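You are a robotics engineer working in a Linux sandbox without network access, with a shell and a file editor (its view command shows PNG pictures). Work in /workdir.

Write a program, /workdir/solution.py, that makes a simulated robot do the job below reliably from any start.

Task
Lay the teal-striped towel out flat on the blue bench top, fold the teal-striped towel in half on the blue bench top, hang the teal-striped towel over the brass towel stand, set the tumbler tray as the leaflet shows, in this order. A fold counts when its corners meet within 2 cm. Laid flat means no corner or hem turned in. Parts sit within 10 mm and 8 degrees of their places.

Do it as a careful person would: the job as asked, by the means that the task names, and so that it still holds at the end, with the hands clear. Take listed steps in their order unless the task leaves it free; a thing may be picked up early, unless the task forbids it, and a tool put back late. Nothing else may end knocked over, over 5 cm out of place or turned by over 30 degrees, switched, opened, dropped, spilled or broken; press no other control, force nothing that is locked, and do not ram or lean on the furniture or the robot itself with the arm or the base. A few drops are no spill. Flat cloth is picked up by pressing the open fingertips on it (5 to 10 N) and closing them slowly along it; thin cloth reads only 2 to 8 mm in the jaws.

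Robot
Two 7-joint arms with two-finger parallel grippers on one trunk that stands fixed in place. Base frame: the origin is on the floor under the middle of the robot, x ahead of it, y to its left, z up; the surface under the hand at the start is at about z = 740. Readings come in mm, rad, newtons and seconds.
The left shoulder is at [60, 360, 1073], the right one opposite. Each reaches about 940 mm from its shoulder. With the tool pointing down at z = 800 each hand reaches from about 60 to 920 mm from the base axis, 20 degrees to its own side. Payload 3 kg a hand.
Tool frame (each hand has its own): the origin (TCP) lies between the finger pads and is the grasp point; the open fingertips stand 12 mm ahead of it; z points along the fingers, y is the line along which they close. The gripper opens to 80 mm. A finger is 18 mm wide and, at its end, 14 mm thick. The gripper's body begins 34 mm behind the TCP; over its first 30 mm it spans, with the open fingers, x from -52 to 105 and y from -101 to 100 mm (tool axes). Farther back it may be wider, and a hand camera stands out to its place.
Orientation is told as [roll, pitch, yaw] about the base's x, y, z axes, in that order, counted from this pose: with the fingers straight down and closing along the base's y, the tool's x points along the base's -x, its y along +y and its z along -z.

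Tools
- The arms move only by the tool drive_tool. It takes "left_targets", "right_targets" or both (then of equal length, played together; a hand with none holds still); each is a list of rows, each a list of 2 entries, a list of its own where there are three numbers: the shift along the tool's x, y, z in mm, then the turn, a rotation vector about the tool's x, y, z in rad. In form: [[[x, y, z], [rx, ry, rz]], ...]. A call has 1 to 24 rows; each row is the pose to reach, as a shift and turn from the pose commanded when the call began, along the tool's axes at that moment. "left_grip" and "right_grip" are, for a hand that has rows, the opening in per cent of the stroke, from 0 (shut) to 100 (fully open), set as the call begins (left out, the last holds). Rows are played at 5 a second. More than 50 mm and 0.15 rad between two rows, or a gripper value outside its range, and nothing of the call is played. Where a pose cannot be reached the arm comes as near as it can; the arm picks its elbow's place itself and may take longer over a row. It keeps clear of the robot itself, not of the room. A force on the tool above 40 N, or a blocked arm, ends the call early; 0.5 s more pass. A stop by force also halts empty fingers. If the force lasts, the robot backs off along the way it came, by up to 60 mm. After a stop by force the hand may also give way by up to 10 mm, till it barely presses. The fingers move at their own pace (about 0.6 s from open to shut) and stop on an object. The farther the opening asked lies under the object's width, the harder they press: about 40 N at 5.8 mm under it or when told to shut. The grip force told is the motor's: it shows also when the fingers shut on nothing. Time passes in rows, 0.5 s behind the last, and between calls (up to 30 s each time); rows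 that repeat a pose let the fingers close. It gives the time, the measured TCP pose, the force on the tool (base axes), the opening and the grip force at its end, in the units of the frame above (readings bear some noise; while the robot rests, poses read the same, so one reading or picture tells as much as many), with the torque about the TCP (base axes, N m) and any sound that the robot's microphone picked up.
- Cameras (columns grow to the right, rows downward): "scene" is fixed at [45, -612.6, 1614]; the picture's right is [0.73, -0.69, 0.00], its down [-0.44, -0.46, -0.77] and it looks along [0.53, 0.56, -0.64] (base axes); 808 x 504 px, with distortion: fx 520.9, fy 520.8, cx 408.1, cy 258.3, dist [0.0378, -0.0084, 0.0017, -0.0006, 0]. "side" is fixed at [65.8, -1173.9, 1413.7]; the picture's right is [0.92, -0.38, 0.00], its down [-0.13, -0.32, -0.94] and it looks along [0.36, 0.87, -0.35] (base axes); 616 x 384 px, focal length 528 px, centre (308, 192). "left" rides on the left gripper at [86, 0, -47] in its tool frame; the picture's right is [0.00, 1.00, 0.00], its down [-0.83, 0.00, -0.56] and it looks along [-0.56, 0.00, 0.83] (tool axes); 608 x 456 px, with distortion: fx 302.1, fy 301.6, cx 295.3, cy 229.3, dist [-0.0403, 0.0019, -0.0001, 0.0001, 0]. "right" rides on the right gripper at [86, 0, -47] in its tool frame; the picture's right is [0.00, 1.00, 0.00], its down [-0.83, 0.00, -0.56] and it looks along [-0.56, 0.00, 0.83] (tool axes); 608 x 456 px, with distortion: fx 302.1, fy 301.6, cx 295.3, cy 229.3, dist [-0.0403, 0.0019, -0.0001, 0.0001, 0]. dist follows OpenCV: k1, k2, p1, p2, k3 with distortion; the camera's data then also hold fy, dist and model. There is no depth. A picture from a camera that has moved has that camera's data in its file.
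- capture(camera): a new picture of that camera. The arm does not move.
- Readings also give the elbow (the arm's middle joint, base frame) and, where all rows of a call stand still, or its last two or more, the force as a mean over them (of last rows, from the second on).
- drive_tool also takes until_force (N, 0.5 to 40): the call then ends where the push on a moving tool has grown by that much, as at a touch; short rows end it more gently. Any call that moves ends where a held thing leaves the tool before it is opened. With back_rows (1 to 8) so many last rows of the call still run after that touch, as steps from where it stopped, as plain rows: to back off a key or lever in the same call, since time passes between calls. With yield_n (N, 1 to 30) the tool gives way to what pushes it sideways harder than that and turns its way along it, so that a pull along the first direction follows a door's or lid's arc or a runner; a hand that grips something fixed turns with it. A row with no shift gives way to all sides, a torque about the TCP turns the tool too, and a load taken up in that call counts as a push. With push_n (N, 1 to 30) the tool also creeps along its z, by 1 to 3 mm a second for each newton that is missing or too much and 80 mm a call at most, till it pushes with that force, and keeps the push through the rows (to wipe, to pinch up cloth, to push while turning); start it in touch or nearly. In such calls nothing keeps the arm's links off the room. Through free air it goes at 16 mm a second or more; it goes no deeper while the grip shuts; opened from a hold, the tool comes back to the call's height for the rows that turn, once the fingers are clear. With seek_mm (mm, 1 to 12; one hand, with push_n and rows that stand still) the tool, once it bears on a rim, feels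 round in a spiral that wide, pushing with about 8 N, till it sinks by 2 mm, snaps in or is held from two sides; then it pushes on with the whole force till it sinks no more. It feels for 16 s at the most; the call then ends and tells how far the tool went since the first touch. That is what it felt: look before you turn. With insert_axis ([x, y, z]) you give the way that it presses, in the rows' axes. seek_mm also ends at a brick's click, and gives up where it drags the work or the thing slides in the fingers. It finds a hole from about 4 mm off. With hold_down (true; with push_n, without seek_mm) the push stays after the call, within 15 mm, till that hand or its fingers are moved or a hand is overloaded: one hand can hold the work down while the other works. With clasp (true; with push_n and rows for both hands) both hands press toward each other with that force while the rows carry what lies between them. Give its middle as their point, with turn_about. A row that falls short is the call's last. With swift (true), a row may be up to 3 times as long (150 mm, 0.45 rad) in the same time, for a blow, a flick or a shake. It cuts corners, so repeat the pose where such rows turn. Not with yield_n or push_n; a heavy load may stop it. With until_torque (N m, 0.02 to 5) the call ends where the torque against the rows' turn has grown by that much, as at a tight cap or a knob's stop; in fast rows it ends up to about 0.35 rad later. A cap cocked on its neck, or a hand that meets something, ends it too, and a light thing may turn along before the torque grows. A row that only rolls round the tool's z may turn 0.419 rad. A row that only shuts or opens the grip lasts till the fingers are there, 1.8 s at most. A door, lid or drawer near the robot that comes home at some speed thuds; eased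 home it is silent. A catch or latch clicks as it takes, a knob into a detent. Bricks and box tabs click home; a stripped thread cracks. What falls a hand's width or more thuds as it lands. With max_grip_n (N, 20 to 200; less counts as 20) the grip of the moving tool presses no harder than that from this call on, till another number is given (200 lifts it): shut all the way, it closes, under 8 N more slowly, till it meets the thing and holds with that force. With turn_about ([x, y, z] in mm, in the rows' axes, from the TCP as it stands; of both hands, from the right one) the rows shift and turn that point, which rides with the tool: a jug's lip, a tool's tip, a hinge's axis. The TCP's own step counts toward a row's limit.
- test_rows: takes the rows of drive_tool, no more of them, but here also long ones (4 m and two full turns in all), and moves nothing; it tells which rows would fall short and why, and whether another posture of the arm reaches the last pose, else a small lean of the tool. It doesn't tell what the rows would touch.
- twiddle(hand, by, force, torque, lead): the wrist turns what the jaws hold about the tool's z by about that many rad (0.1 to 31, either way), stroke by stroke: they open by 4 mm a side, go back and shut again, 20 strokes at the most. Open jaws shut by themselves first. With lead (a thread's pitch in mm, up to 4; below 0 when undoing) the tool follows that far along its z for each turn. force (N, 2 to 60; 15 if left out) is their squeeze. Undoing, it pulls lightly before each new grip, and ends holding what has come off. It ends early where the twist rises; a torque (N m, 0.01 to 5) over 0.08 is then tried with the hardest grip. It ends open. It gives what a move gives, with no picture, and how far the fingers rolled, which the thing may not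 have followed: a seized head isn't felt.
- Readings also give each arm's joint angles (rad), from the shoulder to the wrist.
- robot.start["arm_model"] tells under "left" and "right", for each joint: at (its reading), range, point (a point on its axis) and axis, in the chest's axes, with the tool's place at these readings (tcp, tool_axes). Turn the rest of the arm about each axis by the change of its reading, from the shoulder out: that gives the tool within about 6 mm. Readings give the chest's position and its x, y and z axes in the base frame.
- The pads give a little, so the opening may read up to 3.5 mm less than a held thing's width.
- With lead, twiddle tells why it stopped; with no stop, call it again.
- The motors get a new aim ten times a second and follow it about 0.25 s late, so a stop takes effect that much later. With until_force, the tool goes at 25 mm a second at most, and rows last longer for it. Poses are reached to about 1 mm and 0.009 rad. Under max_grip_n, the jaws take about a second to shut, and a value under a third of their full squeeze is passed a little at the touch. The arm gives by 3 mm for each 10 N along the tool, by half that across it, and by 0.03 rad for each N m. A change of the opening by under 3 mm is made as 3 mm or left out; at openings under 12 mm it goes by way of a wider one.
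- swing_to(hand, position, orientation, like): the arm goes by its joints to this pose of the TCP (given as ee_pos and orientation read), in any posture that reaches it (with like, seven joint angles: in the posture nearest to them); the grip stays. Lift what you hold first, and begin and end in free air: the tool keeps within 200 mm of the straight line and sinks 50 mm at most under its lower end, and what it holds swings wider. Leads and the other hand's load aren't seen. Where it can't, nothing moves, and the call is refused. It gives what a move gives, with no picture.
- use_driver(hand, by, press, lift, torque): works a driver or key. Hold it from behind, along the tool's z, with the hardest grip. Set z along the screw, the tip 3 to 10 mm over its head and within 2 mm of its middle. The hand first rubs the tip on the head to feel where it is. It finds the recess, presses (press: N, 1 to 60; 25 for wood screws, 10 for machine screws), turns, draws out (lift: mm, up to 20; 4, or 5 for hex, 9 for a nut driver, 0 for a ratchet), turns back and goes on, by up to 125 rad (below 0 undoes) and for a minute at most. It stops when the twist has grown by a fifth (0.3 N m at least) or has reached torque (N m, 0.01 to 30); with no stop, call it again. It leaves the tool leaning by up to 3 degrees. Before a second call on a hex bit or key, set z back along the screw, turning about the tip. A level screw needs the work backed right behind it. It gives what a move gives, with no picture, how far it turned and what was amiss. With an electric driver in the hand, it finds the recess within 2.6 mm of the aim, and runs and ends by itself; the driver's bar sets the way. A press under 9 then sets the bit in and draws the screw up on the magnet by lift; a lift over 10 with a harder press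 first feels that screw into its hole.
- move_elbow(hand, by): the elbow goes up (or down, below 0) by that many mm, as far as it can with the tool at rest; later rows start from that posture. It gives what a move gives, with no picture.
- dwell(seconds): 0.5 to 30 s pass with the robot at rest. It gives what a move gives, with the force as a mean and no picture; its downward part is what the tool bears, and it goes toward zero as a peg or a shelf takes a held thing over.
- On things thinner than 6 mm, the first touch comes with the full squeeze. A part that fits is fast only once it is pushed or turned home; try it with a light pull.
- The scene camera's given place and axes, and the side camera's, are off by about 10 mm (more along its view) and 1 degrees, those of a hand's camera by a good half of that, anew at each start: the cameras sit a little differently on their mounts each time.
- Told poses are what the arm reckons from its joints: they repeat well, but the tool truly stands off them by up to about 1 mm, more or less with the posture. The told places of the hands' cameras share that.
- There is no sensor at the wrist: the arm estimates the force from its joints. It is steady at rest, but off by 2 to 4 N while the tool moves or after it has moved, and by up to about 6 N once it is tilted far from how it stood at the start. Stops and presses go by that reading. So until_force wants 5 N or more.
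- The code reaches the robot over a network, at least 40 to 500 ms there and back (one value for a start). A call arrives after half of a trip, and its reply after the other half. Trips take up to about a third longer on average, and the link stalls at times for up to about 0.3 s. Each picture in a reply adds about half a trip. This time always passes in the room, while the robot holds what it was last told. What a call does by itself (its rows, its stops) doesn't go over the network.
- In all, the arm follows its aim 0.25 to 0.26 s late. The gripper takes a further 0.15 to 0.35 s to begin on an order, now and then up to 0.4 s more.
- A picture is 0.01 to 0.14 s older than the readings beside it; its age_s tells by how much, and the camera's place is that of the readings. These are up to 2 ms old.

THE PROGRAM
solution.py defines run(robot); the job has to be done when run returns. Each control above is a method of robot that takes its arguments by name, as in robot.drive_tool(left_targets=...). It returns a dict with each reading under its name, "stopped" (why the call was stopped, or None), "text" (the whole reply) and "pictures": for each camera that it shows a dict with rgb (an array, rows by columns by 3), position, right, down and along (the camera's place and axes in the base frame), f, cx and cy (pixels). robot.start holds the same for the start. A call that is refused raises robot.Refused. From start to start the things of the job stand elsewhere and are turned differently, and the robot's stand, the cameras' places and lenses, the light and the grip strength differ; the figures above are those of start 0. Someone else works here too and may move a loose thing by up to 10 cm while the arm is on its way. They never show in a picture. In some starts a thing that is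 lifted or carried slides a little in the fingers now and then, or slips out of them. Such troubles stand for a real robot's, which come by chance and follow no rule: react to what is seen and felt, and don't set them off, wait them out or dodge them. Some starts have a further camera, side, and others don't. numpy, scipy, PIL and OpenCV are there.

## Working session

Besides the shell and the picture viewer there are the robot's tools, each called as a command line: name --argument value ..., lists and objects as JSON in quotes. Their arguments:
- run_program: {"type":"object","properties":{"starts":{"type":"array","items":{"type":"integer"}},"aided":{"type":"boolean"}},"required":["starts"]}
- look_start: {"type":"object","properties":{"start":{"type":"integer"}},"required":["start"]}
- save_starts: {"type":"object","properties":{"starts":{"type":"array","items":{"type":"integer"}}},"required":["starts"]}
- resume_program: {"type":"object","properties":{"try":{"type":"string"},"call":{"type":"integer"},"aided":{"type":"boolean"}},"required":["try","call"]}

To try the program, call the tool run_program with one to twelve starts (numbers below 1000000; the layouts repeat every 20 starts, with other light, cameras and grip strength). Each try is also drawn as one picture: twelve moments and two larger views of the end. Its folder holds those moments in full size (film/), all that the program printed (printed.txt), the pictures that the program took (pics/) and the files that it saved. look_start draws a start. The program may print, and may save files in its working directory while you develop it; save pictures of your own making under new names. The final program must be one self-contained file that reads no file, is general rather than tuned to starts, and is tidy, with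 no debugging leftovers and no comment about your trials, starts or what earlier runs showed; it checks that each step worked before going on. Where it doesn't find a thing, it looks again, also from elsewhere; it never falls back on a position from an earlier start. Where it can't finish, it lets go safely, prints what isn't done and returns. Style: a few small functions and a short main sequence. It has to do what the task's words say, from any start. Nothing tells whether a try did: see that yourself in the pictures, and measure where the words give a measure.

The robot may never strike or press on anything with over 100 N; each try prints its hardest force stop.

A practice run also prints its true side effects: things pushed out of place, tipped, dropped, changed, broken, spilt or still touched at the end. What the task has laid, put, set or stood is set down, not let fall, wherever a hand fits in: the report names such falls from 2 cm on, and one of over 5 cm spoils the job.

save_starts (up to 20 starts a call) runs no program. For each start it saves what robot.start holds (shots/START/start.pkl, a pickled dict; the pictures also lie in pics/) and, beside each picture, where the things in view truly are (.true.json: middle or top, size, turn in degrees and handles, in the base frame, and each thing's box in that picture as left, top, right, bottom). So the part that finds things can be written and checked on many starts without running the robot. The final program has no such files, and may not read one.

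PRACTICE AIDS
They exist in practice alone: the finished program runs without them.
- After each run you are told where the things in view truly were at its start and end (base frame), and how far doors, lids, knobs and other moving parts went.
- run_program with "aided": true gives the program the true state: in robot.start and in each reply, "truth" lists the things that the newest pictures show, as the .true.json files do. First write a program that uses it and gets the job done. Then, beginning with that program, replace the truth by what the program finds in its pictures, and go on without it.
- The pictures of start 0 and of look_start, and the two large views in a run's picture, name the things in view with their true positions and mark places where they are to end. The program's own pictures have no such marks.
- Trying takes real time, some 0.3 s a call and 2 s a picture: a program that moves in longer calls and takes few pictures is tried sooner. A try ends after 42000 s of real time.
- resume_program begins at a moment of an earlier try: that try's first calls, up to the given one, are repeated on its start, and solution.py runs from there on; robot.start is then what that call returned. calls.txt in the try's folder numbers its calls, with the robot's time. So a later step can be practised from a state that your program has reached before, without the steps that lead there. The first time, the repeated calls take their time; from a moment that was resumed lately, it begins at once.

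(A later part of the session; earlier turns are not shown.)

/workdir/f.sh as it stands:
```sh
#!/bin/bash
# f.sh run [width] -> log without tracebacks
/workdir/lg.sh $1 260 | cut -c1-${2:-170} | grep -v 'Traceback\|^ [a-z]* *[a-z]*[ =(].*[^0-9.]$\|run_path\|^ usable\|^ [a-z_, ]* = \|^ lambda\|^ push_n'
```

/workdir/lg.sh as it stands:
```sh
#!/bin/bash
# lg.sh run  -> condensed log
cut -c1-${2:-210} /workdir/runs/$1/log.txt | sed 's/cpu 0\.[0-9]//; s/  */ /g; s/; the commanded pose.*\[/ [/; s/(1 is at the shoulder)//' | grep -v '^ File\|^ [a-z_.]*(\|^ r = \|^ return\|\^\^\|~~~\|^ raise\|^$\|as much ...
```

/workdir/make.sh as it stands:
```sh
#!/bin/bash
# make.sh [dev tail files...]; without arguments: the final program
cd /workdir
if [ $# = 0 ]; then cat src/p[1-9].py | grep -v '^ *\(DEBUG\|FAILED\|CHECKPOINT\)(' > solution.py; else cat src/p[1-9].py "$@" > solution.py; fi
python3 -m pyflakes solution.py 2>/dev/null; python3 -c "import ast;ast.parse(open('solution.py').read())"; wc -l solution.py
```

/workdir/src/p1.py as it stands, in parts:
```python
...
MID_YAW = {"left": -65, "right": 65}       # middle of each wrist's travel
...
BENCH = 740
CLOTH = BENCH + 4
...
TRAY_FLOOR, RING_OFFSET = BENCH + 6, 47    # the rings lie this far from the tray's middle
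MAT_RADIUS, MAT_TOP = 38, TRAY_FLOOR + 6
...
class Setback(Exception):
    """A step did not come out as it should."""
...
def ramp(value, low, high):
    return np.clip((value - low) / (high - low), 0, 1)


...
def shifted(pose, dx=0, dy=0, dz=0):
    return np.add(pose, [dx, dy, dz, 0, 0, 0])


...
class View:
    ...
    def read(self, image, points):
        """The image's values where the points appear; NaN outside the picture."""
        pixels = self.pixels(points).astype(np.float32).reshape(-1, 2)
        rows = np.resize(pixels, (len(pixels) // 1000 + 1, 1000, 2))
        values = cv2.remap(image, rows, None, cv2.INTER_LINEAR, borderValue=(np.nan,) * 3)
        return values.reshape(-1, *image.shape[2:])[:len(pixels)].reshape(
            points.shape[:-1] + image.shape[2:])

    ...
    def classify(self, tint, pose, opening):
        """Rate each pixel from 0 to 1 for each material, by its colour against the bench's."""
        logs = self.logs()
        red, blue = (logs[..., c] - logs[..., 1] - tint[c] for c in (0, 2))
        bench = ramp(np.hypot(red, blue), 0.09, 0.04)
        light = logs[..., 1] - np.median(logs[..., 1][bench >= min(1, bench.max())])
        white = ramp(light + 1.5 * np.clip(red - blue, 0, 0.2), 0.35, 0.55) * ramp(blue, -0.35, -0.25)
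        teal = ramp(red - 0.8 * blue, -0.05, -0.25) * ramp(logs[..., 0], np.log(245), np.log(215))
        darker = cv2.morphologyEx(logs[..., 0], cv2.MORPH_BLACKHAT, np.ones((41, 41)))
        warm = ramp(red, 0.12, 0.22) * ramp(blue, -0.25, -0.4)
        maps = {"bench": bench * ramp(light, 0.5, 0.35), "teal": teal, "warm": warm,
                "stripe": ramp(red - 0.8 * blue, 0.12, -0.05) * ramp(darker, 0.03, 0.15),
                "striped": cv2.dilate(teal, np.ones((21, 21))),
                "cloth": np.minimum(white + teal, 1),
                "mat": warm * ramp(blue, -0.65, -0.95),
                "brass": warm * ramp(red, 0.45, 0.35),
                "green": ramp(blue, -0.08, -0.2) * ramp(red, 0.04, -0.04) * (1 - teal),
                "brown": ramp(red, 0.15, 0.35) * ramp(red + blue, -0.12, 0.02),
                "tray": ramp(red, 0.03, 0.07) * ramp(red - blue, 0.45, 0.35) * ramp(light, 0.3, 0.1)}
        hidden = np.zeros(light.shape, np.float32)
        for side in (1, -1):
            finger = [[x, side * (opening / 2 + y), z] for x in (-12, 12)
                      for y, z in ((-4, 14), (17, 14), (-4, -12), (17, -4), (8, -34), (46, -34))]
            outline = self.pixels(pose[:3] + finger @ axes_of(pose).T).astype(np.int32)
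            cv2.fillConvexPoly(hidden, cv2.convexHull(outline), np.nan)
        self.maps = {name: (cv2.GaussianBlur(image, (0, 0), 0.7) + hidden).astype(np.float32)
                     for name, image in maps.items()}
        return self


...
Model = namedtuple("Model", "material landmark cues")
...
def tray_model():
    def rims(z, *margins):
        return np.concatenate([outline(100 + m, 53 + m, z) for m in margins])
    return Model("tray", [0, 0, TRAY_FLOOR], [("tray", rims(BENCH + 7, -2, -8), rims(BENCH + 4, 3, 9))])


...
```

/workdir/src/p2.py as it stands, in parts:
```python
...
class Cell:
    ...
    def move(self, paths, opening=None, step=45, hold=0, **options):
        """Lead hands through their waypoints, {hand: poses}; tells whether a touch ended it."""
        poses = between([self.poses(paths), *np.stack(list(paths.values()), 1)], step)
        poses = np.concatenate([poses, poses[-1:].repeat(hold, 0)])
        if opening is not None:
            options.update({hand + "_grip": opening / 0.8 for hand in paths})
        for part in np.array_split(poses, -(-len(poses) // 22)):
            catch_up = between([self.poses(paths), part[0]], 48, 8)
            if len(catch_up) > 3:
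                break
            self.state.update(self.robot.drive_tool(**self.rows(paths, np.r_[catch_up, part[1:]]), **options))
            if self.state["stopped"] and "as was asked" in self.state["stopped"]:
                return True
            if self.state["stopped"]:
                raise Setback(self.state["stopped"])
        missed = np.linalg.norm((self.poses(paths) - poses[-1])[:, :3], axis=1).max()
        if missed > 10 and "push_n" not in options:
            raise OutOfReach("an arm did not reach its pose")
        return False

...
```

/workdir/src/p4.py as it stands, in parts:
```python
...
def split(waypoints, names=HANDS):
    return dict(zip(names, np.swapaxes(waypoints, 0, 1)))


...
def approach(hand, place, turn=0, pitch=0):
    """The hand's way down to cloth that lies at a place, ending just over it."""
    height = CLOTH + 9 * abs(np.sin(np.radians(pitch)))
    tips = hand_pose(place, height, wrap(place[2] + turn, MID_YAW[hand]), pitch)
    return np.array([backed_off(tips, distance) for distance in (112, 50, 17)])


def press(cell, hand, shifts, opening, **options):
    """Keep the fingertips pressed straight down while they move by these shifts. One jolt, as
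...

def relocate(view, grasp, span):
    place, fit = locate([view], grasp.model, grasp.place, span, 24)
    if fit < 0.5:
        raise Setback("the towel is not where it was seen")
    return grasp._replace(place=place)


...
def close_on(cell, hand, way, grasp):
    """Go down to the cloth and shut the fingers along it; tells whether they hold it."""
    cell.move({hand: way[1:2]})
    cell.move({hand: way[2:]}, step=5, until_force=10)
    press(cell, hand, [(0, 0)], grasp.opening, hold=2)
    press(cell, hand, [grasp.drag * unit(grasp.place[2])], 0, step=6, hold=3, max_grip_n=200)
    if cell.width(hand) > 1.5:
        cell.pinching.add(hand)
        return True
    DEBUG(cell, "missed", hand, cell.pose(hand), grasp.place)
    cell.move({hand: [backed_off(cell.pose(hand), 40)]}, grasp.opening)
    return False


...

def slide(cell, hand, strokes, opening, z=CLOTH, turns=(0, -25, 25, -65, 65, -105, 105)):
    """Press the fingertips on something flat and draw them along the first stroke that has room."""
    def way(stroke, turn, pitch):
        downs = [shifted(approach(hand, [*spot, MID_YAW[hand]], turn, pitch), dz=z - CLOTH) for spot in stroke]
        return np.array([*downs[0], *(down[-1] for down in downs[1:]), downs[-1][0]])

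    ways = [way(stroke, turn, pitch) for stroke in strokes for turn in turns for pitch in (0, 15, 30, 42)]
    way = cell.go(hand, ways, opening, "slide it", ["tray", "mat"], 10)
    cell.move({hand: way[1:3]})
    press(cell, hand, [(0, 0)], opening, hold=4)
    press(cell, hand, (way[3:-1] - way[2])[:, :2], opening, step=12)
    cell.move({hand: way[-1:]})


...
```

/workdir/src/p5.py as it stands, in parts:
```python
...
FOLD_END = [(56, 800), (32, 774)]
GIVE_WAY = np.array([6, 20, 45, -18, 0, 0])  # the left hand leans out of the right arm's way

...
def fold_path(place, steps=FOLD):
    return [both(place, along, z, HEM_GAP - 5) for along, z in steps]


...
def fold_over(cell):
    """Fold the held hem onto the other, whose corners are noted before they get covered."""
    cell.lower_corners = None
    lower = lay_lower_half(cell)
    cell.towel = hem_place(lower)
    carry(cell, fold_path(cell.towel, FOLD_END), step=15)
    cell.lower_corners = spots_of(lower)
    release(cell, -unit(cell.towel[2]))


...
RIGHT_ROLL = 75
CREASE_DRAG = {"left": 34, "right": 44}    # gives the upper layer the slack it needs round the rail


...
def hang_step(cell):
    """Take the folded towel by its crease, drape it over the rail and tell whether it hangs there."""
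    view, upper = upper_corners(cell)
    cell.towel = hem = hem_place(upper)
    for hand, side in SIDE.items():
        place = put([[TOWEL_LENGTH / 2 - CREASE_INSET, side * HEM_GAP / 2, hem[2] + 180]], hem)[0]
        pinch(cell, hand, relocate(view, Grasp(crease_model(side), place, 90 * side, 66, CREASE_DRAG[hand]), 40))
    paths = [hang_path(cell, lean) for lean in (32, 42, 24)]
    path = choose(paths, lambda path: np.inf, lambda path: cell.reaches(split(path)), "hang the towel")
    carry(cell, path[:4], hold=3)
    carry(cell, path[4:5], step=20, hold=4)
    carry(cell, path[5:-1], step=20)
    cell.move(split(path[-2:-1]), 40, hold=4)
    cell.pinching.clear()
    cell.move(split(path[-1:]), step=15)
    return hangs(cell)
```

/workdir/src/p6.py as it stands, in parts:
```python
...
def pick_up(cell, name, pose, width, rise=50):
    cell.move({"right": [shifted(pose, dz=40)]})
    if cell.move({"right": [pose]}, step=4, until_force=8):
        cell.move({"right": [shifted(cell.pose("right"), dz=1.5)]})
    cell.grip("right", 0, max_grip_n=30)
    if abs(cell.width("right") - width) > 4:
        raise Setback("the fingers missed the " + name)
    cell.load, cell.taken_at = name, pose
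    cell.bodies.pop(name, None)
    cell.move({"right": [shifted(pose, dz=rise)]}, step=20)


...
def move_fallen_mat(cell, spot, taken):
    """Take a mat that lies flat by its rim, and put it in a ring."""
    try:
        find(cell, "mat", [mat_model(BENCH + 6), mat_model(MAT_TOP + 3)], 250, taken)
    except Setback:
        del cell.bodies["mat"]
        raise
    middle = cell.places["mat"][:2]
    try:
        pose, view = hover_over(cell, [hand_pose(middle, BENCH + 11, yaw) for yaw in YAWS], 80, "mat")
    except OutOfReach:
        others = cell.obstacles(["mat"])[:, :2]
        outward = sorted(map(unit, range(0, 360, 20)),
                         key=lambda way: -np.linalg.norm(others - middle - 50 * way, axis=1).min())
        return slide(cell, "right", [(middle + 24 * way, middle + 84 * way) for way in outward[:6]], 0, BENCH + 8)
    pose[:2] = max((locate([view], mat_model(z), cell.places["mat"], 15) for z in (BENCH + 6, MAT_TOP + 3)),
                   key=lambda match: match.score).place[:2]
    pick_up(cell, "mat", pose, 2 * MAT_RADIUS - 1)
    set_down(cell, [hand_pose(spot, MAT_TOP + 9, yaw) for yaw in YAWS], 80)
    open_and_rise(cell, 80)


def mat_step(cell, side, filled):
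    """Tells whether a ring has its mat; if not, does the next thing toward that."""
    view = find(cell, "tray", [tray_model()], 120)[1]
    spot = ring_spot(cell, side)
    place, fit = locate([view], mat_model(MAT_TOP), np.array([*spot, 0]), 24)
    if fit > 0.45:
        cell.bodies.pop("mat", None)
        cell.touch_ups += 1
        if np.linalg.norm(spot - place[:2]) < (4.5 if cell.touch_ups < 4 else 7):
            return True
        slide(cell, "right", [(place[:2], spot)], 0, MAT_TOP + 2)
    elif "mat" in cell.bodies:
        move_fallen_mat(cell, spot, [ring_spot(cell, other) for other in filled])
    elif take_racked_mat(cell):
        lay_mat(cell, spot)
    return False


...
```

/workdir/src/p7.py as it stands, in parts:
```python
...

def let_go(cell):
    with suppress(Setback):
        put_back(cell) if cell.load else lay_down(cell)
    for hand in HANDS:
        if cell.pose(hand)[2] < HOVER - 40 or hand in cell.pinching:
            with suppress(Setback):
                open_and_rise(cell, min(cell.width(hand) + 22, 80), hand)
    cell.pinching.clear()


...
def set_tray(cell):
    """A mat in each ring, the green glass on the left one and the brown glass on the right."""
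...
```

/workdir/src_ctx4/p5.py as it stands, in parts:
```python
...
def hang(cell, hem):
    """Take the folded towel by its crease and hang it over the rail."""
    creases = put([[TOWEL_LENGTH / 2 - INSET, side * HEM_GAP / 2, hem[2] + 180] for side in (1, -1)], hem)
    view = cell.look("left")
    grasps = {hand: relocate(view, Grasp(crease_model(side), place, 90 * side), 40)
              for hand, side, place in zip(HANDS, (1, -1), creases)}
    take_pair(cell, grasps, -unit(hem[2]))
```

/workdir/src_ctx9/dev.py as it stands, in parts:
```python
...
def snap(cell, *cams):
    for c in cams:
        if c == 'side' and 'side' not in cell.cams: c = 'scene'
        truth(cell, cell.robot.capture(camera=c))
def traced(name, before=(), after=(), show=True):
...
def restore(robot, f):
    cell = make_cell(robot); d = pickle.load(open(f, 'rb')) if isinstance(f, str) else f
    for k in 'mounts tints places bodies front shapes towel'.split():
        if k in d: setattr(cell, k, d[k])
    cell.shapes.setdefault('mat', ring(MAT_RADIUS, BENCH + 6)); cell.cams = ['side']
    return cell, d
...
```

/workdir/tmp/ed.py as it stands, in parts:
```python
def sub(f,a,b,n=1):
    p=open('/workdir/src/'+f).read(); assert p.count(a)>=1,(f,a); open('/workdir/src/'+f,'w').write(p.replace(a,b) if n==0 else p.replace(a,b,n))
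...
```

View /workdir/runs/068_start606/film.png

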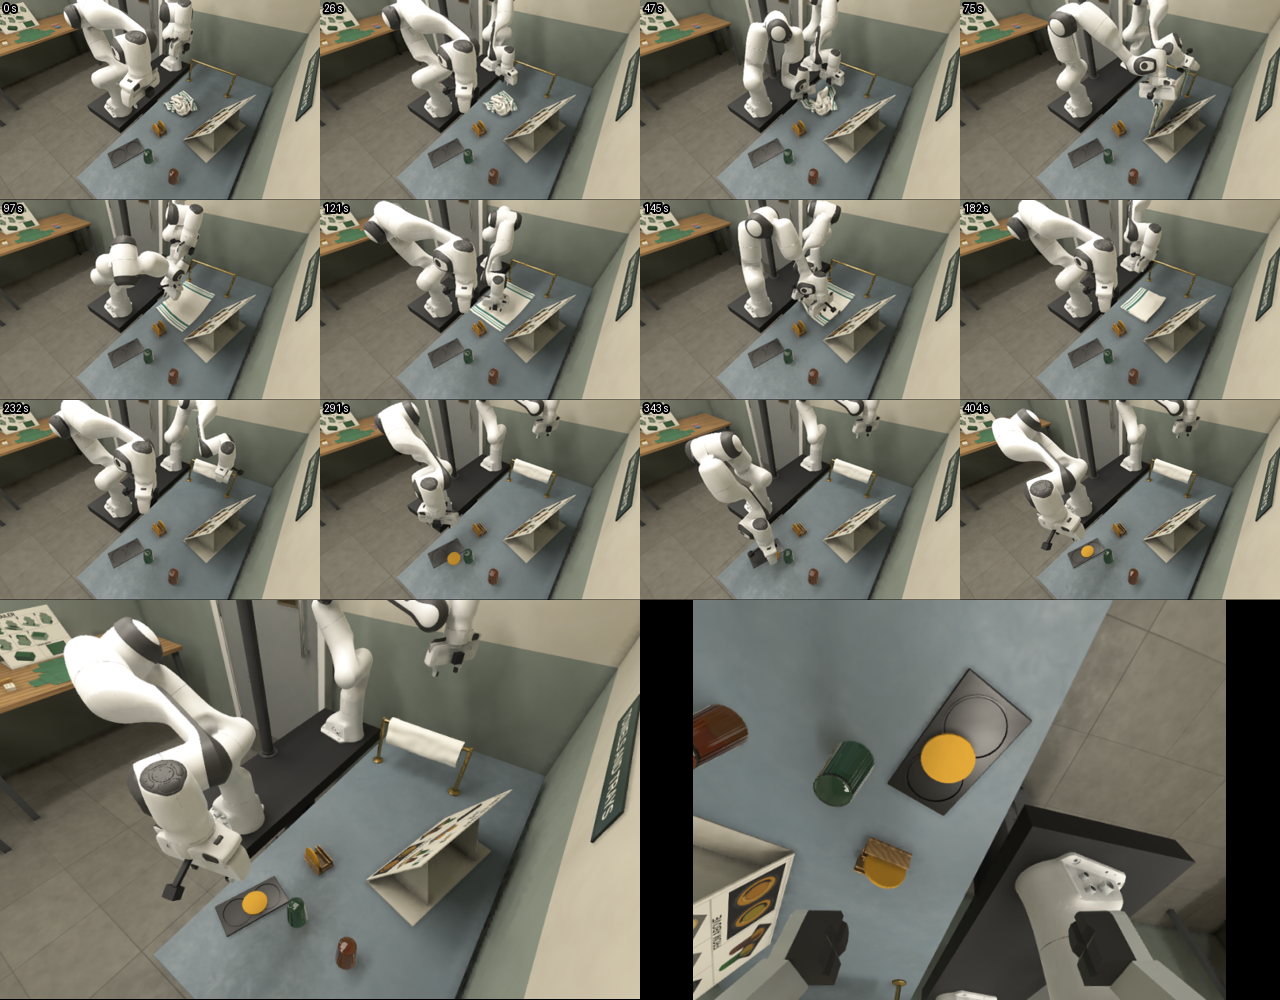

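```bash
cd /workdir && for r in 618 619 615; do echo "== $r"; ./f.sh 068_start$r 200 | grep -v "locate\|posture\| edge -\?1 " | sed -n '/towel done/,$p' | grep -v "search tray"; done
```

```text
== 618
[218.7] towel done ['corners'] 0
[232.3] pick_up mat L [ 421. 451. 1120. -0. 0. -33.] 79.9 R [ 554. -194. 920. 0. -0. -13.] 5.1 
[239.3] set_down L [ 420. 451. 1120. -0. 0. -33.] 79.9 R [ 382. -337. 800. 43. -0. 30.] 5.1 
[245.1] lay_mat L [ 421. 451. 1120. -0. 0. -33.] 79.9 R [ 390. -352. 879. 43. -0. 30.] 76.2 
[263.0] pick_up mat L [ 421. 451. 1120. -0. 0. -33.] 79.9 R [ 541. -237. 920. -0. -0. -13.] 5.1 
[270.4] set_down L [ 420. 451. 1120. -0. 0. -33.] 79.9 R [ 388. -225. 799. -43. -0. 30.] 5.1 
[276.4] lay_mat L [ 421. 450. 1120. -0. 0. -33.] 79.9 R [ 381. -211. 879. -43. 0. 30.] 76.2 
 search green -> [ 534. -344. 34.5] 0.60
 search green -> [ 517.4 -352.8 62.8] 0.86
 search green -> [ 510. -357.4 67.7] 0.84
 [295.5] stop/sound: stopped in row 3 (right hand): the held thing left the tool []
[295.5] SETBACK stopped in row 3 (right hand): the held thing left the tool; the commanded pose is now the measured one glass_step>pick_up>move
 [298.6] stop/sound: stopped in row 2 (right hand): the force on the tool passed its limit at 58 N (the readings are from after the stop) []
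 search green -> [ 514.9 -334. 103.6] 0.74
 search green -> [ 518.7 -352. 75.8] 0.91
 search green -> [ 522.8 -360.2 136.4] 0.91
[321.3] pick_up green L [ 420. 450. 1120. -0. 0. -33.] 79.9 R [ 517. -350. 853. -0. 15. 0.] 50.0 
[327.2] set_down L [ 420. 451. 1120. -0. 0. -33.] 79.9 R [ 395. -237. 817. -0. 15. 30.] 50.0 
 search green -> [ 392.1 -215.8 102.6] 0.77
 search green -> [ 394.6 -228.7 83.8] 0.91
 search green -> [ 398.1 -237.4 129.4] 0.92
 search brown -> [ 623. -404. 101.5] 0.69
 search brown -> [ 626.8 -422.1 75.5] 0.87
 search brown -> [ 630.5 -430.2 134.9] 0.84
[358.4] pick_up brown L [ 420. 451. 1120. -0. 0. -33.] 79.9 R [ 624. -418. 853. 0. 15. 30.] 50.7 
[363.6] set_down L [ 420. 451. 1120. -0. 0. -33.] 79.9 R [ 377. -327. 815. 0. 15. 30.] 50.7 
 search brown -> [ 374. -306.2 102.9] 0.70
 search brown -> [ 377.1 -317.9 112.9] 0.91
 search brown -> [ 378.3 -327.2 81.4] 0.91
 search green -> [ 392.4 -216.2 101.9] 0.76
 search green -> [ 396. -228.6 116.1] 0.93
 search green -> [ 398.2 -237.9 127.5] 0.94
[404.7] tray done 1
[417.4] hangs 1.00
== 619
[203.9] towel done ['corners'] 0
[219.2] pick_up mat L [ 420. 450. 1120. 0. 0. -32.] 79.6 R [ 483. -286. 920. 0. 0. -2.] 5.2 
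[226.1] set_down L [ 420. 450. 1120. 0. 0. -32.] 79.6 R [ 352. -500. 799. 43. 0. 30.] 5.2 
[232.5] lay_mat L [ 420. 450. 1120. 0. 0. -32.] 79.6 R [ 361. -514. 878. 43. 0. 30.] 76.2 
[252.5] pick_up mat L [ 420. 450. 1120. 0. 0. -32.] 79.6 R [ 482. -329. 920. 0. 0. -3.] 5.2 
[259.4] set_down L [ 420. 450. 1120. 0. 0. -32.] 79.6 R [ 343. -408. 800. 43. -0. 15.] 5.2 
[265.4] lay_mat L [ 420. 450. 1120. 0. 0. -32.] 79.6 R [ 346. -424. 879. 43. -0. 15.] 76.2 
 search green -> [ 470. -433.3 196.6] 0.58
 search green -> [ 448.3 -445.5 -3.7] 0.88
 search green -> [ 439.7 -449.6 -8.2] 0.86
[284.9] pick_up green L [ 420. 450. 1120. 0. 0. -32.] 79.6 R [ 449. -445. 853. 0. 15. 30.] 49.8 
[289.9] set_down L [ 420. 450. 1120. 0. 0. -32.] 79.6 R [ 339. -397. 815. 0. 15. 30.] 49.8 
 search green -> [ 340.9 -364. 87.8] 0.68
 search green -> [ 340. -389.6 70.1] 0.89
 search green -> [ 339.4 -400. 61.1] 0.90
 search brown -> [ 605.2 -475.3 28.5] 0.61
 search brown -> [ 584.4 -485.5 2.4] 0.86
 search brown -> [ 576.9 -491.3 60.7] 0.82
 [323.9] stop/sound: stopped in row 3 (right hand): the held thing left the tool []
[323.9] SETBACK stopped in row 3 (right hand): the held thing left the tool; the commanded pose is now the measured one glass_step>pick_up>move
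 [327.3] stop/sound: stopped in row 2 (right hand): the force on the tool passed its limit at 47 N (the readings are from after the stop) []
 search brown -> [ 583.3 -471.4 103.2] 0.70
 search brown -> [ 588.1 -488.4 132.1] 0.91
 search brown -> [ 588. -498.3 68.8] 0.90
[349.5] pick_up brown L [ 420. 450. 1120. 0. 0. -32.] 79.6 R [ 583. -486. 853. 0. 15. 15.] 50.8 
[355.6] set_down L [ 420. 450. 1120. 0. 0. -32.] 79.6 R [ 346. -491. 815. 0. 15. 45.] 50.8 
 search brown -> [ 346.1 -477.5 102.8] 0.71
 search brown -> [ 346.9 -482.1 119.5] 0.93
 search brown -> [ 348.6 -492.5 77.8] 0.92
 search green -> [ 336.4 -374.4 102.8] 0.71
 search green -> [ 340. -389.6 120.7] 0.90
 search green -> [ 341. -399.8 75.3] 0.94
[386.8] tray done 1
[392.4] hangs 1.00
== 615
[203.4] towel done ['corners'] 0
[215.5] pick_up mat L [ 420. 450. 1120. -0. 0. -33.] 80.0 R [ 625. -293. 921. 0. -0. -8.] 5.1 
[222.2] set_down L [ 420. 450. 1120. -0. 0. -33.] 80.0 R [ 438. -332. 800. 43. 0. 30.] 5.1 
[228.1] lay_mat L [ 420. 450. 1120. -0. 0. -33.] 80.0 R [ 446. -346. 879. 43. 0. 30.] 76.2 
[243.1] pick_up mat L [ 420. 450. 1120. -0. 0. -33.] 80.0 R [ 620. -336. 920. -0. 0. -8.] 5.1 
[250.1] set_down L [ 420. 450. 1120. -0. 0. -33.] 80.0 R [ 418. -241. 800. 43. -0. 30.] 5.1 
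[255.9] lay_mat L [ 420. 450. 1120. -0. 0. -33.] 80.0 R [ 427. -255. 879. 43. -0. 30.] 76.2 
 search green -> [ 579.7 -482.6 32.1] 0.64
 search green -> [ 562.9 -492.3 62.3] 0.88
 search green -> [ 556. -496.9 64.9] 0.86
[270.7] SETBACK the fingers missed the green glass_step>pick_up
[270.7] lay_down L [ 420. 450. 1120. -0. 0. -33.] 80.0 R [ 563. -490. 802. 0. 15. 30.] 0.4 
 search green -> [ 630. -541.8 222.7] 0.39
 search green -> [ 615.3 -569. 93.6] 0.76
 search green -> [ 611.4 -573. 41.2] 0.71
 search green -> [ 638.4 -593.1 313.5] 0.60
 search green -> [ 611.6 -564. 343.9] 0.87
 search green -> [ 603.4 -554.8 347.3] 0.85
[297.5] pick_up green L [ 420. 450. 1120. -0. 0. -33.] 80.0 R [ 614. -568. 853. 0. 15. 30.] 50.7 
[303.4] set_down L [ 420. 450. 1120. -0. 0. -33.] 80.0 R [ 414. -231. 816. 0. 15. 30.] 50.7 
 search green -> [ 409.6 -209.4 104.1] 0.74
 search green -> [ 412.7 -225.3 80.5] 0.86
 search green -> [ 416.6 -233.3 131.5] 0.87
 search brown -> [ 656. -396.8 102.6] 0.71
 search brown -> [ 659.9 -414.7 78.4] 0.83
 search brown -> [ 663.8 -423. 135.5] 0.86
[333.4] pick_up brown L [ 420. 450. 1120. -0. 0. -33.] 80.0 R [ 658. -412. 852. 0. 15. 30.] 50.9 
[339.4] set_down L [ 420. 450. 1120. -0. 0. -33.] 80.0 R [ 433. -322. 816. 0. 15. 45.] 50.9 
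 search brown -> [ 427.6 -301.1 106.7] 0.71
 search brown -> [ 431.8 -314.5 118.4] 0.90
 search brown -> [ 434.3 -323.6 128.3] 0.92
 search green -> [ 409.5 -209.1 104.9] 0.73
 search green -> [ 412.5 -224.8 82.2] 0.86
 search green -> [ 416.8 -233.5 132.5] 0.87
[377.4] tray done 1
[382.5] hangs 1.00
```

```bash
cd /workdir && grep -n "29[3-9]\.\|30[0-3]\." runs/068_start618/calls.txt | cut -c1-260; grep -A22 "295.5. SETBACK" runs/068_start618/log.txt | cut -c1-200; ls runs/068_start618/pics | grep png | tail -32 | tr '\n' ' '
```

```text
199:199 293.9 s drive_tool
200:200 295.5 s drive_tool
201:201 295.6 s capture
202:202 295.9 s capture
203:203 296.1 s capture
204:204 296.4 s test_rows
205:205 297.4 s drive_tool
206:206 298.6 s drive_tool
207:207 300.7 s drive_tool
208:208 302.3 s drive_tool
209:209 302.6 s test_rows
[295.5] SETBACK stopped in row 3 (right hand): the held thing left the tool; the commanded pose is now the measured one glass_step>pick_up>move
[295.5] Traceback (most recent call last):
  File "solution.py", line 1605, in persist
    if step(cell, *args):
       ~~~~^^^^^^^^^^^^^
  File "solution.py", line 1570, in glass_step
    pick_up(cell, colour, hand_pose(place, pose[2], pose[5], pitch), 50)
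    ~~~~~~~^^^^^^^^^^^^^^^^^^^^^^^^^^^^^^^^^^^^^^^^^^^^^^^^^^^^^^^^^^^^^
  File "solution.py", line 1680, in g
    r = f(cell, *a, **k)
  File "solution.py", line 1437, in pick_up
    cell.move({"right": [shifted(pose, dz=rise)]}, step=20)
    ~~~~~~~~~^^^^^^^^^^^^^^^^^^^^^^^^^^^^^^^^^^^^^^^^^^^^^^
  File "solution.py", line 539, in move
    raise Setback(self.state["stopped"])
<run_path>.Setback: stopped in row 3 (right hand): the held thing left the tool; the commanded pose is now the measured one

    [297.4] posture driv right [ 517. -350.  848.] [ 0. 15.  0.] off -201 [-1.2, 0.8, 1.2, 2.3, -0.8, 1.1, 0.6]
    [298.6] stop/sound: stopped in row 2 (right hand): the force on the tool passed its limit at 58 N (the readings are from after the stop); the commanded pose is now the measured one []
    [298.6] posture driv right [ 520. -351.  839.] [-0. 15.  0.] off -200 [-1.2, 0.8, 1.2, 2.3, -0.8, 1.1, 0.6]
    [300.7] posture driv right [ 520. -351.  839.] [-0. 15.  0.] off -200 [-1.2, 0.8, 1.2, 2.3, -0.8, 1.1, 0.6]
    [302.3] posture driv right [ 529. -350.  917.] [-0. 15.  0.] off -188 [-1.3, 0.7, 1.4, 2.3, -0.7, 1.2, 0.5]
    [306.8] posture driv right [ 396. -320.  967.] [ -0.  -1. 105.] off -285 [-1.9, 1.2, 2.0, 2.8, -1.1, 1.3, -0.9]
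168_side.png 173_right.png 177_right.png 193_right.png 197_right.png 200_right.png 203_right.png 220_right.png 223_right.png 226_right.png 229_right.png 235_side.png 236_left.png 237_right.png 245_right.png 248_right.png 252_right.png 266_right.png 269_right.png 272_right.png 275_right.png 278_right.png 282_right.png 296_right.png 299_right.png 302_right.png 305_right.png 308_right.png 312_right.png 315_right.png 318_right.png 325_left.png 
```

```bash
cd /workdir && grep -H "fold error" runs/06[18]_*/log.txt | sed 's/log.txt//; s/runs.//' | cut -c1-100; grep -H "stop/sound.*passed its limit" runs/0[4-9]*/log.txt | sed 's/(the readings.*//; s/log.txt//' | cut -c1-160
```

```text
061_start500/:[194.4] fold error [-4.  0.  1. -7.] [318. 119.  -1.]
061_start502/:[132.7] fold error [-8. -0. -4. -5.] [339.  73.  -1.]
061_start504/:[131.3] fold error [-3.  3. -3. -5.] [353. 173.  -1.]
061_start505/:[176.0] fold error [-6.  1. -3. -4.] [281. -30.  -2.]
061_start508/:[218.8] fold error [-2.  1. -0. -4.] [282.  47.  -1.]
061_start509/:[617.1] fold error [-1.  3.  5. -7.] [305. 220.  -3.]
061_start511/:[165.6] fold error [-5.  7. -4. -1.] [328. 174.  -0.]
061_start512/:[369.5] fold error [-4. -0.  3. -1.] [357. 140.  -1.]
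061_start517/:[197.6] fold error [-6. -3. -7. -9.] [357. 170.  -2.]
061_start525/:[180.6] fold error [-3.  1. -1. -3.] [282. -29.  -0.]
061_start529/:[223.8] fold error [-6.  1. -3. -6.] [324. 194.  -1.]
061_start531/:[159.5] fold error [-6.  3. -7. -3.] [322. 171.  -0.]
068_start601/:[207.8] fold error [-4.  2. -2.  0.] [399. 114.  -0.]
068_start603/:[427.7] fold error [ 1.  1.  2. -2.] [496. 123.  -0.]
068_start606/:[182.3] fold error [-7.  2. -9. -3.] [283. -24.  -1.]
068_start607/:[183.1] fold error [-2.  1. -1. -4.] [296.  69.  -0.]
068_start609/:[585.3] fold error [-1.  3. -3. -6.] [326. 196.  -1.]
068_start610/:[133.6] fold error [-16.   5.  -4.  -2.] [287. -25.  -3.]
068_start610/:[181.5] fold error [-3.  7. -1. -8.] [286. -36.  -0.]
068_start613/:[153.4] fold error [-4. -2.  1. -8.] [391. 121.  -0.]
068_start614/:[148.3] fold error [-3.  3.  0. -8.] [386. 120.  -1.]
068_start615/:[146.6] fold error [-5.  6. -1. -3.] [349.  72.  -1.]
068_start616/:[150.5] fold error [-3.  2.  1. -6.] [295.  78.  -1.]
068_start618/:[156.2] fold error [-4.  5. -3. -7.] [300.  76.  -0.]
068_start619/:[143.8] fold error [-1.  3.  1. -6.] [281.  19.   0.]
runs/043_start12/:    [142.7] stop/sound: stopped in row 3 (left hand): the force on the tool passed its limit at 45 N 
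runs/043_start12/:    [426.1] stop/sound: stopped in row 3 (left hand): the force on the tool passed its limit at 45 N 
runs/046_start12/:    [131.6] stop/sound: stopped in row 6 (left hand): the force on the tool passed its limit at 40 N 
runs/049_start211/:    [763.3] stop/sound: stopped in row 1 (right hand): the force on the tool passed its limit at 53 N 
runs/049_start218/:    [457.7] stop/sound: stopped in row 1 (right hand): the force on the tool passed its limit at 48 N 
runs/049_start218/:    [498.5] stop/sound: stopped in row 1 (right hand): the force on the tool passed its limit at 42 N 
runs/049_start218/:    [2687.0] stop/sound: stopped in row 1 (right hand): the force on the tool passed its limit at 48 N 
runs/049_start218/:    [2728.4] stop/sound: stopped in row 1 (right hand): the force on the tool passed its limit at 50 N 
runs/054_start305/:    [423.5] stop/sound: stopped in row 5 (right hand): the force on the tool passed its limit at 40 N 
runs/054_start305/:    [440.2] stop/sound: stopped in row 5 (right hand): the force on the tool passed its limit at 40 N 
runs/054_start305/:    [458.8] stop/sound: stopped in row 5 (right hand): the force on the tool passed its limit at 40 N 
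runs/059_start305/:    [5.4] stop/sound: stopped in row 5 (right hand): the force on the tool passed its limit at 40 N 
runs/059_start305/:    [11.2] stop/sound: stopped in row 3 (right hand): the force on the tool passed its limit at 55 N 
runs/059_start305/:    [17.2] stop/sound: stopped in row 3 (right hand): the force on the tool passed its limit at 62 N 
runs/059_start305/:    [31.6] stop/sound: stopped in row 5 (right hand): the force on the tool passed its limit at 56 N 
runs/060_start411/:    [558.0] stop/sound: stopped in row 2 (left hand): the force on the tool passed its limit at 41 N 
runs/068_start606/:    [282.4] stop/sound: stopped in row 3 (right hand): the force on the tool passed its limit at 71 N 
runs/068_start606/:    [304.1] stop/sound: stopped in row 2 (right hand): the force on the tool passed its limit at 49 N 
runs/068_start606/:    [305.3] stop/sound: stopped in row 3 (right hand): the force on the tool passed its limit at 40 N 
runs/068_start606/:    [324.5] stop/sound: stopped in row 3 (right hand): the force on the tool passed its limit at 131 N 
runs/068_start606/:    [344.2] stop/sound: stopped in row 4 (right hand): the force on the tool passed its limit at 40 N 
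runs/068_start618/:    [298.6] stop/sound: stopped in row 2 (right hand): the force on the tool passed its limit at 58 N 
runs/068_start619/:    [327.3] stop/sound: stopped in row 2 (right hand): the force on the tool passed its limit at 47 N 
```

```bash
cd /workdir && cp -r src src_ctx10 && python3 - <<'E'
exec(open('/workdir/tmp/ed.py').read())
print(open('/workdir/tmp/ed.py').read())
E
grep -n "25[5-9]\.\|26[0-3]\." runs/068_start606/calls.txt
```

```text
def sub(f,a,b,n=1):
    p=open('/workdir/src/'+f).read(); assert p.count(a)>=1,(f,a); open('/workdir/src/'+f,'w').write(p.replace(a,b) if n==0 else p.replace(a,b,n))
def between_(f,a,b,new):
    p=open('/workdir/src/'+f).read(); i=p.index(a); j=p.index(b,i+1) if b else len(p); open('/workdir/src/'+f,'w').write(p[:i]+new+p[j:])

162:162 255.0 s drive_tool
163:163 257.0 s drive_tool
164:164 257.2 s test_rows
165:165 260.8 s drive_tool
166:166 261.0 s capture
167:167 261.3 s capture
168:168 261.6 s capture
169:169 262.0 s test_rows
```

```bash
cd /workdir && python3 - <<'E'
exec(open('/workdir/tmp/ed.py').read())
sub('p4.py','''def relocate(view, grasp, span):''','''def touch_down(cell, hand, way, opening):
    """Follow an approach, slowly at its end, until the fingertips press on what lies there."""
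    cell.move({hand: way[1:2]})
    cell.move({hand: way[2:3]}, step=5, until_force=10)
    press(cell, hand, [(0, 0)], opening, hold=2)


def relocate(view, grasp, span):''')
sub('p4.py','''    cell.move({hand: way[1:2]})
    cell.move({hand: way[2:]}, step=5, until_force=10)
    press(cell, hand, [(0, 0)], grasp.opening, hold=2)
''','''    touch_down(cell, hand, way, grasp.opening)
''')
sub('p4.py','''    cell.move({hand: way[1:3]})
    press(cell, hand, [(0, 0)], opening, hold=4)
''','''    touch_down(cell, hand, way, opening)
''')
sub('p1.py','''        maps = {"bench": bench''','''        mat = warm * ramp(blue, -0.65, -0.95)
        tray = ramp(red, 0.03, 0.07) * ramp(red - blue, 0.45, 0.35) * ramp(light, 0.3, 0.1)
        maps = {"bench": bench''')
sub('p1.py','''                "mat": warm * ramp(blue, -0.65, -0.95),
''','')
sub('p1.py','''                "tray": ramp(red, 0.03, 0.07) * ramp(red - blue, 0.45, 0.35) * ramp(light, 0.3, 0.1)}''','''                "mat": mat, "tray": tray, "tray or mat": np.maximum(tray, mat)}''')
sub('p1.py','''Model("tray", [0, 0, TRAY_FLOOR]''','''Model("tray or mat", [0, 0, TRAY_FLOOR]''')
sub('p7.py','''def let_go(cell):
''','''def let_go(cell):
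    cell.state.update(cell.robot.dwell(seconds=2))  # fingers that have lost their hold shut meanwhile
''')
sub('p5.py','''CREASE_DRAG = {"left": 34, "right": 44}    # gives the upper layer the slack it needs round the rail
''','')
sub('p5.py','66, CREASE_DRAG[hand])','66, 26)')
sub('p5.py','''GIVE_WAY = np''','''OVERLAP = np.array([-4, 1, -1.4])          # the upper layer has the longer way round the rail
GIVE_WAY = np''')
sub('p5.py','fold_path(cell.towel, FOLD_END)','fold_path(cell.towel + OVERLAP, FOLD_END)')
E
cat > src/t.py <<'E'
for n in 'slide pick_up set_down lay_mat stand_up'.split(): traced(n)
def run(robot):
    cell, d = restore(robot, '/workdir/runs/068_start606/hang.pkl'); cell.state = dict(robot.start)
    cell.load = 'mat'; cell.setbacks = 1
    let_go(cell)
    set_tray(cell); snap(cell, 'side')
E
./make.sh src/dev.py src/t.py
```

```text
1748 solution.py
```

resume_program --try "068_start606" --call 165

```text
start 606: the program ran to its end; ended at 553 s after 227 calls; force stops 7, the hardest at 42 N; side effects: none; picture: runs/069_start606/film.png
truly, at the start (base frame, mm): 
truly, at the end (base frame, mm): teal-striped towel middle [462.0, 261.0, 913.0], its own corners [[603.0, 279.0, 856.0], [311.0, 280.0, 870.0], [317.0, 276.0, 848.0], [609.0, 273.0, 849.0]], 12% lying open; blue bench top top [565.0, -130.0, 740.0], turned -90.0 degrees; tumbler tray middle [330.0, -588.0, 744.0], turned 69.0 degrees; round mat middle [313.0, -632.0, 749.0], turned -170.0 degrees; tooth glass middle [347.0, -543.0, 795.0], turned -103.0 degrees; round mat middle [348.0, -544.0, 749.0], turned 115.0 degrees; tooth glass middle [315.0, -628.0, 795.0], turned -71.0 degrees; coaster rack middle [400.0, -347.0, 757.0], turned -107.0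 degrees
[286.1] SETBACK stopped in row 7 (right hand): the force on the tool passed its limit at 41 N (the readings are from after the stop); th mat_step>move_fallen_mat>slide>touch_down>move
[309.3] SETBACK stopped in row 7 (right hand): the force on the tool passed its limit at 40 N (the readings are from after the stop); th mat_step>move_fallen_mat>slide>touch_down>move
[379.4] SETBACK stopped in row 4 (right hand): the force on the tool passed its limit at 40 N (the readings are from after the stop); th mat_step>move_fallen_mat>slide>press>move
```

```bash
cd /workdir && ./f.sh 069_start606 200 | grep -v "posture\| edge -\?1 \|search tray\|search green\|search brown"; ls runs/069_start606/pics | grep png | tr '\n' ' '
```

```text
 locate mat [ 314. -632. 0.] 24 -> [0. 0. 0.] 0.00
 search mat -> [ 392. -583.4 29. ] 0.77
 search mat -> [ 391.4 -588.5 29.6] 0.79
 search mat -> [ 391.2 -584.1 37. ] 0.85
 search mat -> [ 385.8 -582.2 1.5] 0.81
 [286.1] stop/sound: stopped in row 7 (right hand): the force on the tool passed its limit at 41 N (the readings are from after the stop) []
[286.1] SETBACK stopped in row 7 (right hand): the force on the tool passed its limit at 41 N (the readings are from after the stop); th mat_step>move_fallen_mat>slide>touch_down>move
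During handling of the above exception, another exception occurred:
 locate mat [ 312. -631. 0.] 24 -> [0. 0. 0.] 0.00
 search mat -> [ 392. -587.5 1.2] 0.87
 search mat -> [ 388.5 -584.1 -0.6] 0.82
 [309.3] stop/sound: stopped in row 7 (right hand): the force on the tool passed its limit at 40 N (the readings are from after the stop) []
[309.3] SETBACK stopped in row 7 (right hand): the force on the tool passed its limit at 40 N (the readings are from after the stop); th mat_step>move_fallen_mat>slide>touch_down>move
During handling of the above exception, another exception occurred:
 locate mat [ 313. -633. 0.] 24 -> [0. 0. 0.] 0.00
 search mat -> [ 395.2 -587.9 15. ] 0.84
 search mat -> [ 393.6 -592. -6.5] 0.84
 [334.1] stop/sound: stopped in row 2 (right hand): the force on the tool passed its limit at 40 N (the readings are from after the stop) []
[337.2] slide right L [ 422. 450. 1120. -0. 0. -33.] 80.0 R [ 437. -660. 860. -0. 0. 65.] 0.0 
 locate mat [ 314. -633. 0.] 24 -> [0. 0. 0.] 0.00
 search mat -> [ 396. -591.6 16.8] 0.86
 search mat -> [ 394.4 -595.2 17.6] 0.85
 [356.4] stop/sound: stopped in row 2 (right hand): the force on the tool passed its limit at 41 N (the readings are from after the stop) []
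[359.4] slide right L [ 422. 450. 1120. -0. 0. -33.] 80.0 R [ 437. -664. 860. -0. 0. 65.] 0.0 
 locate mat [ 313. -632. 0.] 24 -> [0. 0. 0.] 0.00
 search mat -> [ 396.7 -595.6 -1.4] 0.85
 search mat -> [ 395.2 -599.5 -2.4] 0.86
 [378.1] stop/sound: stopped in row 3 (right hand): the force on the tool passed its limit at 40 N (the readings are from after the stop) []
 [379.4] stop/sound: stopped in row 4 (right hand): the force on the tool passed its limit at 40 N (the readings are from after the stop) []
[379.4] SETBACK stopped in row 4 (right hand): the force on the tool passed its limit at 40 N (the readings are from after the stop); th mat_step>move_fallen_mat>slide>press>move
During handling of the above exception, another exception occurred:
 locate mat [ 312. -632. 0.] 24 -> [0. 0. 0.] 0.00
 search mat -> [ 415.8 -614.9 6.2] 0.88
 search mat -> [ 410.7 -616. 52.2] 0.79
 search mat -> [ 416.8 -615. 42.3] 0.84
 search mat -> [ 416.8 -618.9 34. ] 0.76
 [409.2] stop/sound: stopped in row 5 (right hand): the force on the tool passed its limit at 42 N (the readings are from after the stop) []
[412.3] slide right L [ 422. 450. 1120. 0. 0. -33.] 80.0 R [ 482. -668. 858. -0. 0. 65.] 0.0 
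 locate mat [ 312. -632. 0.] 24 -> [0. 0. 0.] 0.00
 search mat -> [ 459.4 -651.3 15.2] 0.89
 search mat -> [ 454.5 -652.6 16.4] 0.79
 search mat -> [ 461.2 -651.6 10.2] 0.87
 search mat -> [ 461. -655. 11.7] 0.76
 locate mat [ 461. -652. 10.] 15 -> [ 460.4 -651.8 10.2] 1.00
 locate mat [ 461. -652. 10.] 15 -> [ 459.2 -655.1 10.2] 0.82
[433.1] pick_up mat L [ 422. 450. 1120. -0. 0. -33.] 80.0 R [ 460. -652. 800. 0. 0. 60.] 72.0 
[441.2] set_down L [ 422. 450. 1120. 0. 0. -33.] 80.0 R [ 312. -632. 761. 0. 0. 30.] 72.0 
 locate mat [ 312. -631. 0.] 24 -> [ 313.1 -633.6 0. ] 0.68
 locate mat [ 346. -544. 0.] 24 -> [0. 0. 0.] 0.00
 locate mat [ 404. -325. -16.] 12 -> [ 387.8 -321.7 -16.9] 0.18
 locate mat [ 392. -367. -16.] 12 -> [ 387.9 -366.5 -16.5] 0.93
[464.1] pick_up mat L [ 422. 450. 1120. -0. 0. -33.] 80.0 R [ 388. -366. 920. 0. 0. -17.] 5.2 
[471.1] set_down L [ 422. 450. 1120. 0. 0. -33.] 80.0 R [ 351. -554. 800. 43. 0. 30.] 5.2 
[477.3] lay_mat L [ 422. 450. 1120. 0. 0. -33.] 80.0 R [ 360. -568. 878. 43. 0. 30.] 76.2 
 locate mat [ 346. -543. 0.] 24 -> [ 349.1 -546.2 0. ] 0.64
 locate green [ 464. -540. 30.] 15 -> [ 463.9 -539.8 7.4] 0.83
[495.6] pick_up green L [ 422. 450. 1120. -0. 0. -33.] 80.0 R [ 464. -540. 853. -0. 15. 30.] 50.5 
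[500.7] set_down L [ 422. 450. 1120. 0. 0. -33.] 80.0 R [ 346. -544. 814. -0. 15. 30.] 50.5 
 locate green [ 343. -545. 30.] 15 -> [ 343.1 -544.6 8. ] 0.85
 locate brown [ 640. -547. 30.] 15 -> [ 641.2 -546.3 11.2] 0.82
[528.8] pick_up brown L [ 422. 450. 1120. 0. 0. -33.] 80.0 R [ 641. -546. 852. -0. 15. 30.] 50.2 
[535.9] set_down L [ 422. 450. 1120. -0. 0. -33.] 80.0 R [ 313. -630. 816. 0. 15. 30.] 49.8 
 locate brown [ 312. -631. 30.] 15 -> [ 312.4 -628.4 12. ] 0.93
 locate green [ 344. -545. 30.] 15 -> [ 343.7 -544.1 8.3] 0.86
202_right.png 205_right.png 209_right.png 216_side.png 217_left.png 218_right.png 225_right.png 228_right.png 236_side.png 237_left.png 238_right.png 244_right.png 247_right.png 261_right.png 264_right.png 278_right.png 281_right.png 292_side.png 293_left.png 294_right.png 301_right.png 304_right.png 307_right.png 321_right.png 324_right.png 327_right.png 330_right.png 344_right.png 347_right.png 351_right.png 354_right.png 370_right.png 373_right.png 376_right.png 379_right.png 393_right.png 396_right.png 399_right.png 402_right.png 405_right.png 408_right.png 422_right.png 425_right.png 428_right.png 431_right.png 434_right.png 437_right.png 438_side.png 
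```

```bash
cd /workdir && python3 - <<'E'
exec(open('/workdir/tmp/ed.py').read())
sub('p4.py','cell.move({hand: way[2:3]}, step=5, until_force=10)','cell.move({hand: way[2:3]}, step=3, until_force=10)')
sub('p4.py','def slide(cell, hand, strokes, opening, z=CLOTH, turns','def slide(cell, hand, strokes, opening, turns')
sub('p4.py','downs = [shifted(approach(hand, [*spot, MID_YAW[hand]], turn, pitch), dz=z - CLOTH) for spot in stroke]','downs = [approach(hand, [*spot, MID_YAW[hand]], turn, pitch) for spot in stroke]')
sub('p6.py',', 0, BENCH + 8)',', 0)')
sub('p6.py',', 0, MAT_TOP + 2)',', 0)')
sub('p6.py','if cell.move({"right": [pose]}, step=4, until_force=8):','if cell.move({"right": [pose]}, step=3, until_force=8):')
sub('p6.py','''    middle = cell.places["mat"][:2]
''','''    middle = cell.places["mat"][:2]
    if np.linalg.norm(cell.bodies["tray"][:, :2] - middle, axis=1).min() < MAT_RADIUS - 8:
        del cell.bodies["tray"]            # the mat lies on it, so a finger may touch it too
''')
sub('p2.py','''            if self.state["stopped"] and "as was asked" in self.state["stopped"]:
                return True
            if self.state["stopped"]:
                raise Setback(self.state["stopped"])
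''','''            stopped = self.state["stopped"]
            if stopped and "until_force" in options and ("as was asked" in stopped or "its limit" in stopped):
                return True
            if stopped:
                raise Setback(stopped)
''')
E
grep -h "stop/sound" runs/068_*/log.txt | sed 's/.*stop.sound: //; s/row [0-9]*//; s/[0-9.]* N/N/g' | sort | uniq -c; grep -n "until_force" src/p*.py; ./make.sh src/dev.py src/t.py
```

```text
      1 stopped in  (left hand): the held thing left the tool; the commanded pose is now the measured one []
     45 stopped in  (right hand): the force on the tool changed by as much as was asked; the commanded pose now lies on the row's line, as far along as the tool got []
      7 stopped in  (right hand): the force on the tool passed its limit at N (the readings are from after the stop); the commanded pose is now the measured one []
      1 stopped in  (right hand): the held thing left the tool; the commanded pose is now the measured one ['heard: thud']
      2 stopped in  (right hand): the held thing left the tool; the commanded pose is now the measured one []
src/p2.py:116:            if stopped and "until_force" in options and ("as was asked" in stopped or "its limit" in stopped):
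src/p4.py:62:    cell.move({hand: way[2:3]}, step=3, until_force=10)
src/p4.py:159:    cell.move(split([poses], names), step=5, until_force=8)
src/p4.py:296:    taut = carry(cell, [both(place, 100, BENCH + 380, 442)], step=5, until_force=10)
src/p6.py:45:    if cell.move({"right": [pose]}, step=3, until_force=8):
src/p6.py:61:    if not cell.move({"right": [shifted(pose, dz=-20)]}, step=4, until_force=5):
src/p7.py:15:        cell.move({"right": [shifted(pose, dz=BENCH - pose[2])]}, step=5, until_force=6)
1751 solution.py
```

resume_program --try "068_start606" --call 165

```text
start 606: the program crashed; ended at 264 s after 1 calls; force stops 0; side effects: set coaster0 is still touched; picture: runs/070_start606/film.png
truly, at the start (base frame, mm): 
truly, at the end (base frame, mm): 
Traceback (most recent call last):
  File "solution.py", line 1750, in run
    let_go(cell)
    ~~~~~~^^^^^^
  File "solution.py", line 1601, in let_go
    put_back(cell) if cell.load else lay_down(cell)
    ~~~~~~~~^^^^^^
  File "solution.py", line 1590, in put_back
    return set_down(cell, [cell.taken_at], 72)
  File "solution.py", line 1689, in g
    r = f(cell, *a, **k)
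  File "solution.py", line 1449, in set_down
    ways = [[shifted(pose, dz=45), pose] for pose in poses]
             ~~~~~~~^^^^^^^^^^^^^
  File "solution.py", line 91, in shifted
    return np.add(pose, [dx, dy, dz, 0, 0, 0])
           ~~~~~~^^^^^^^^^^^^^^^^^^^^^^^^^^^^^
TypeError: unsupported operand type(s) for +: 'NoneType' and 'int'
```

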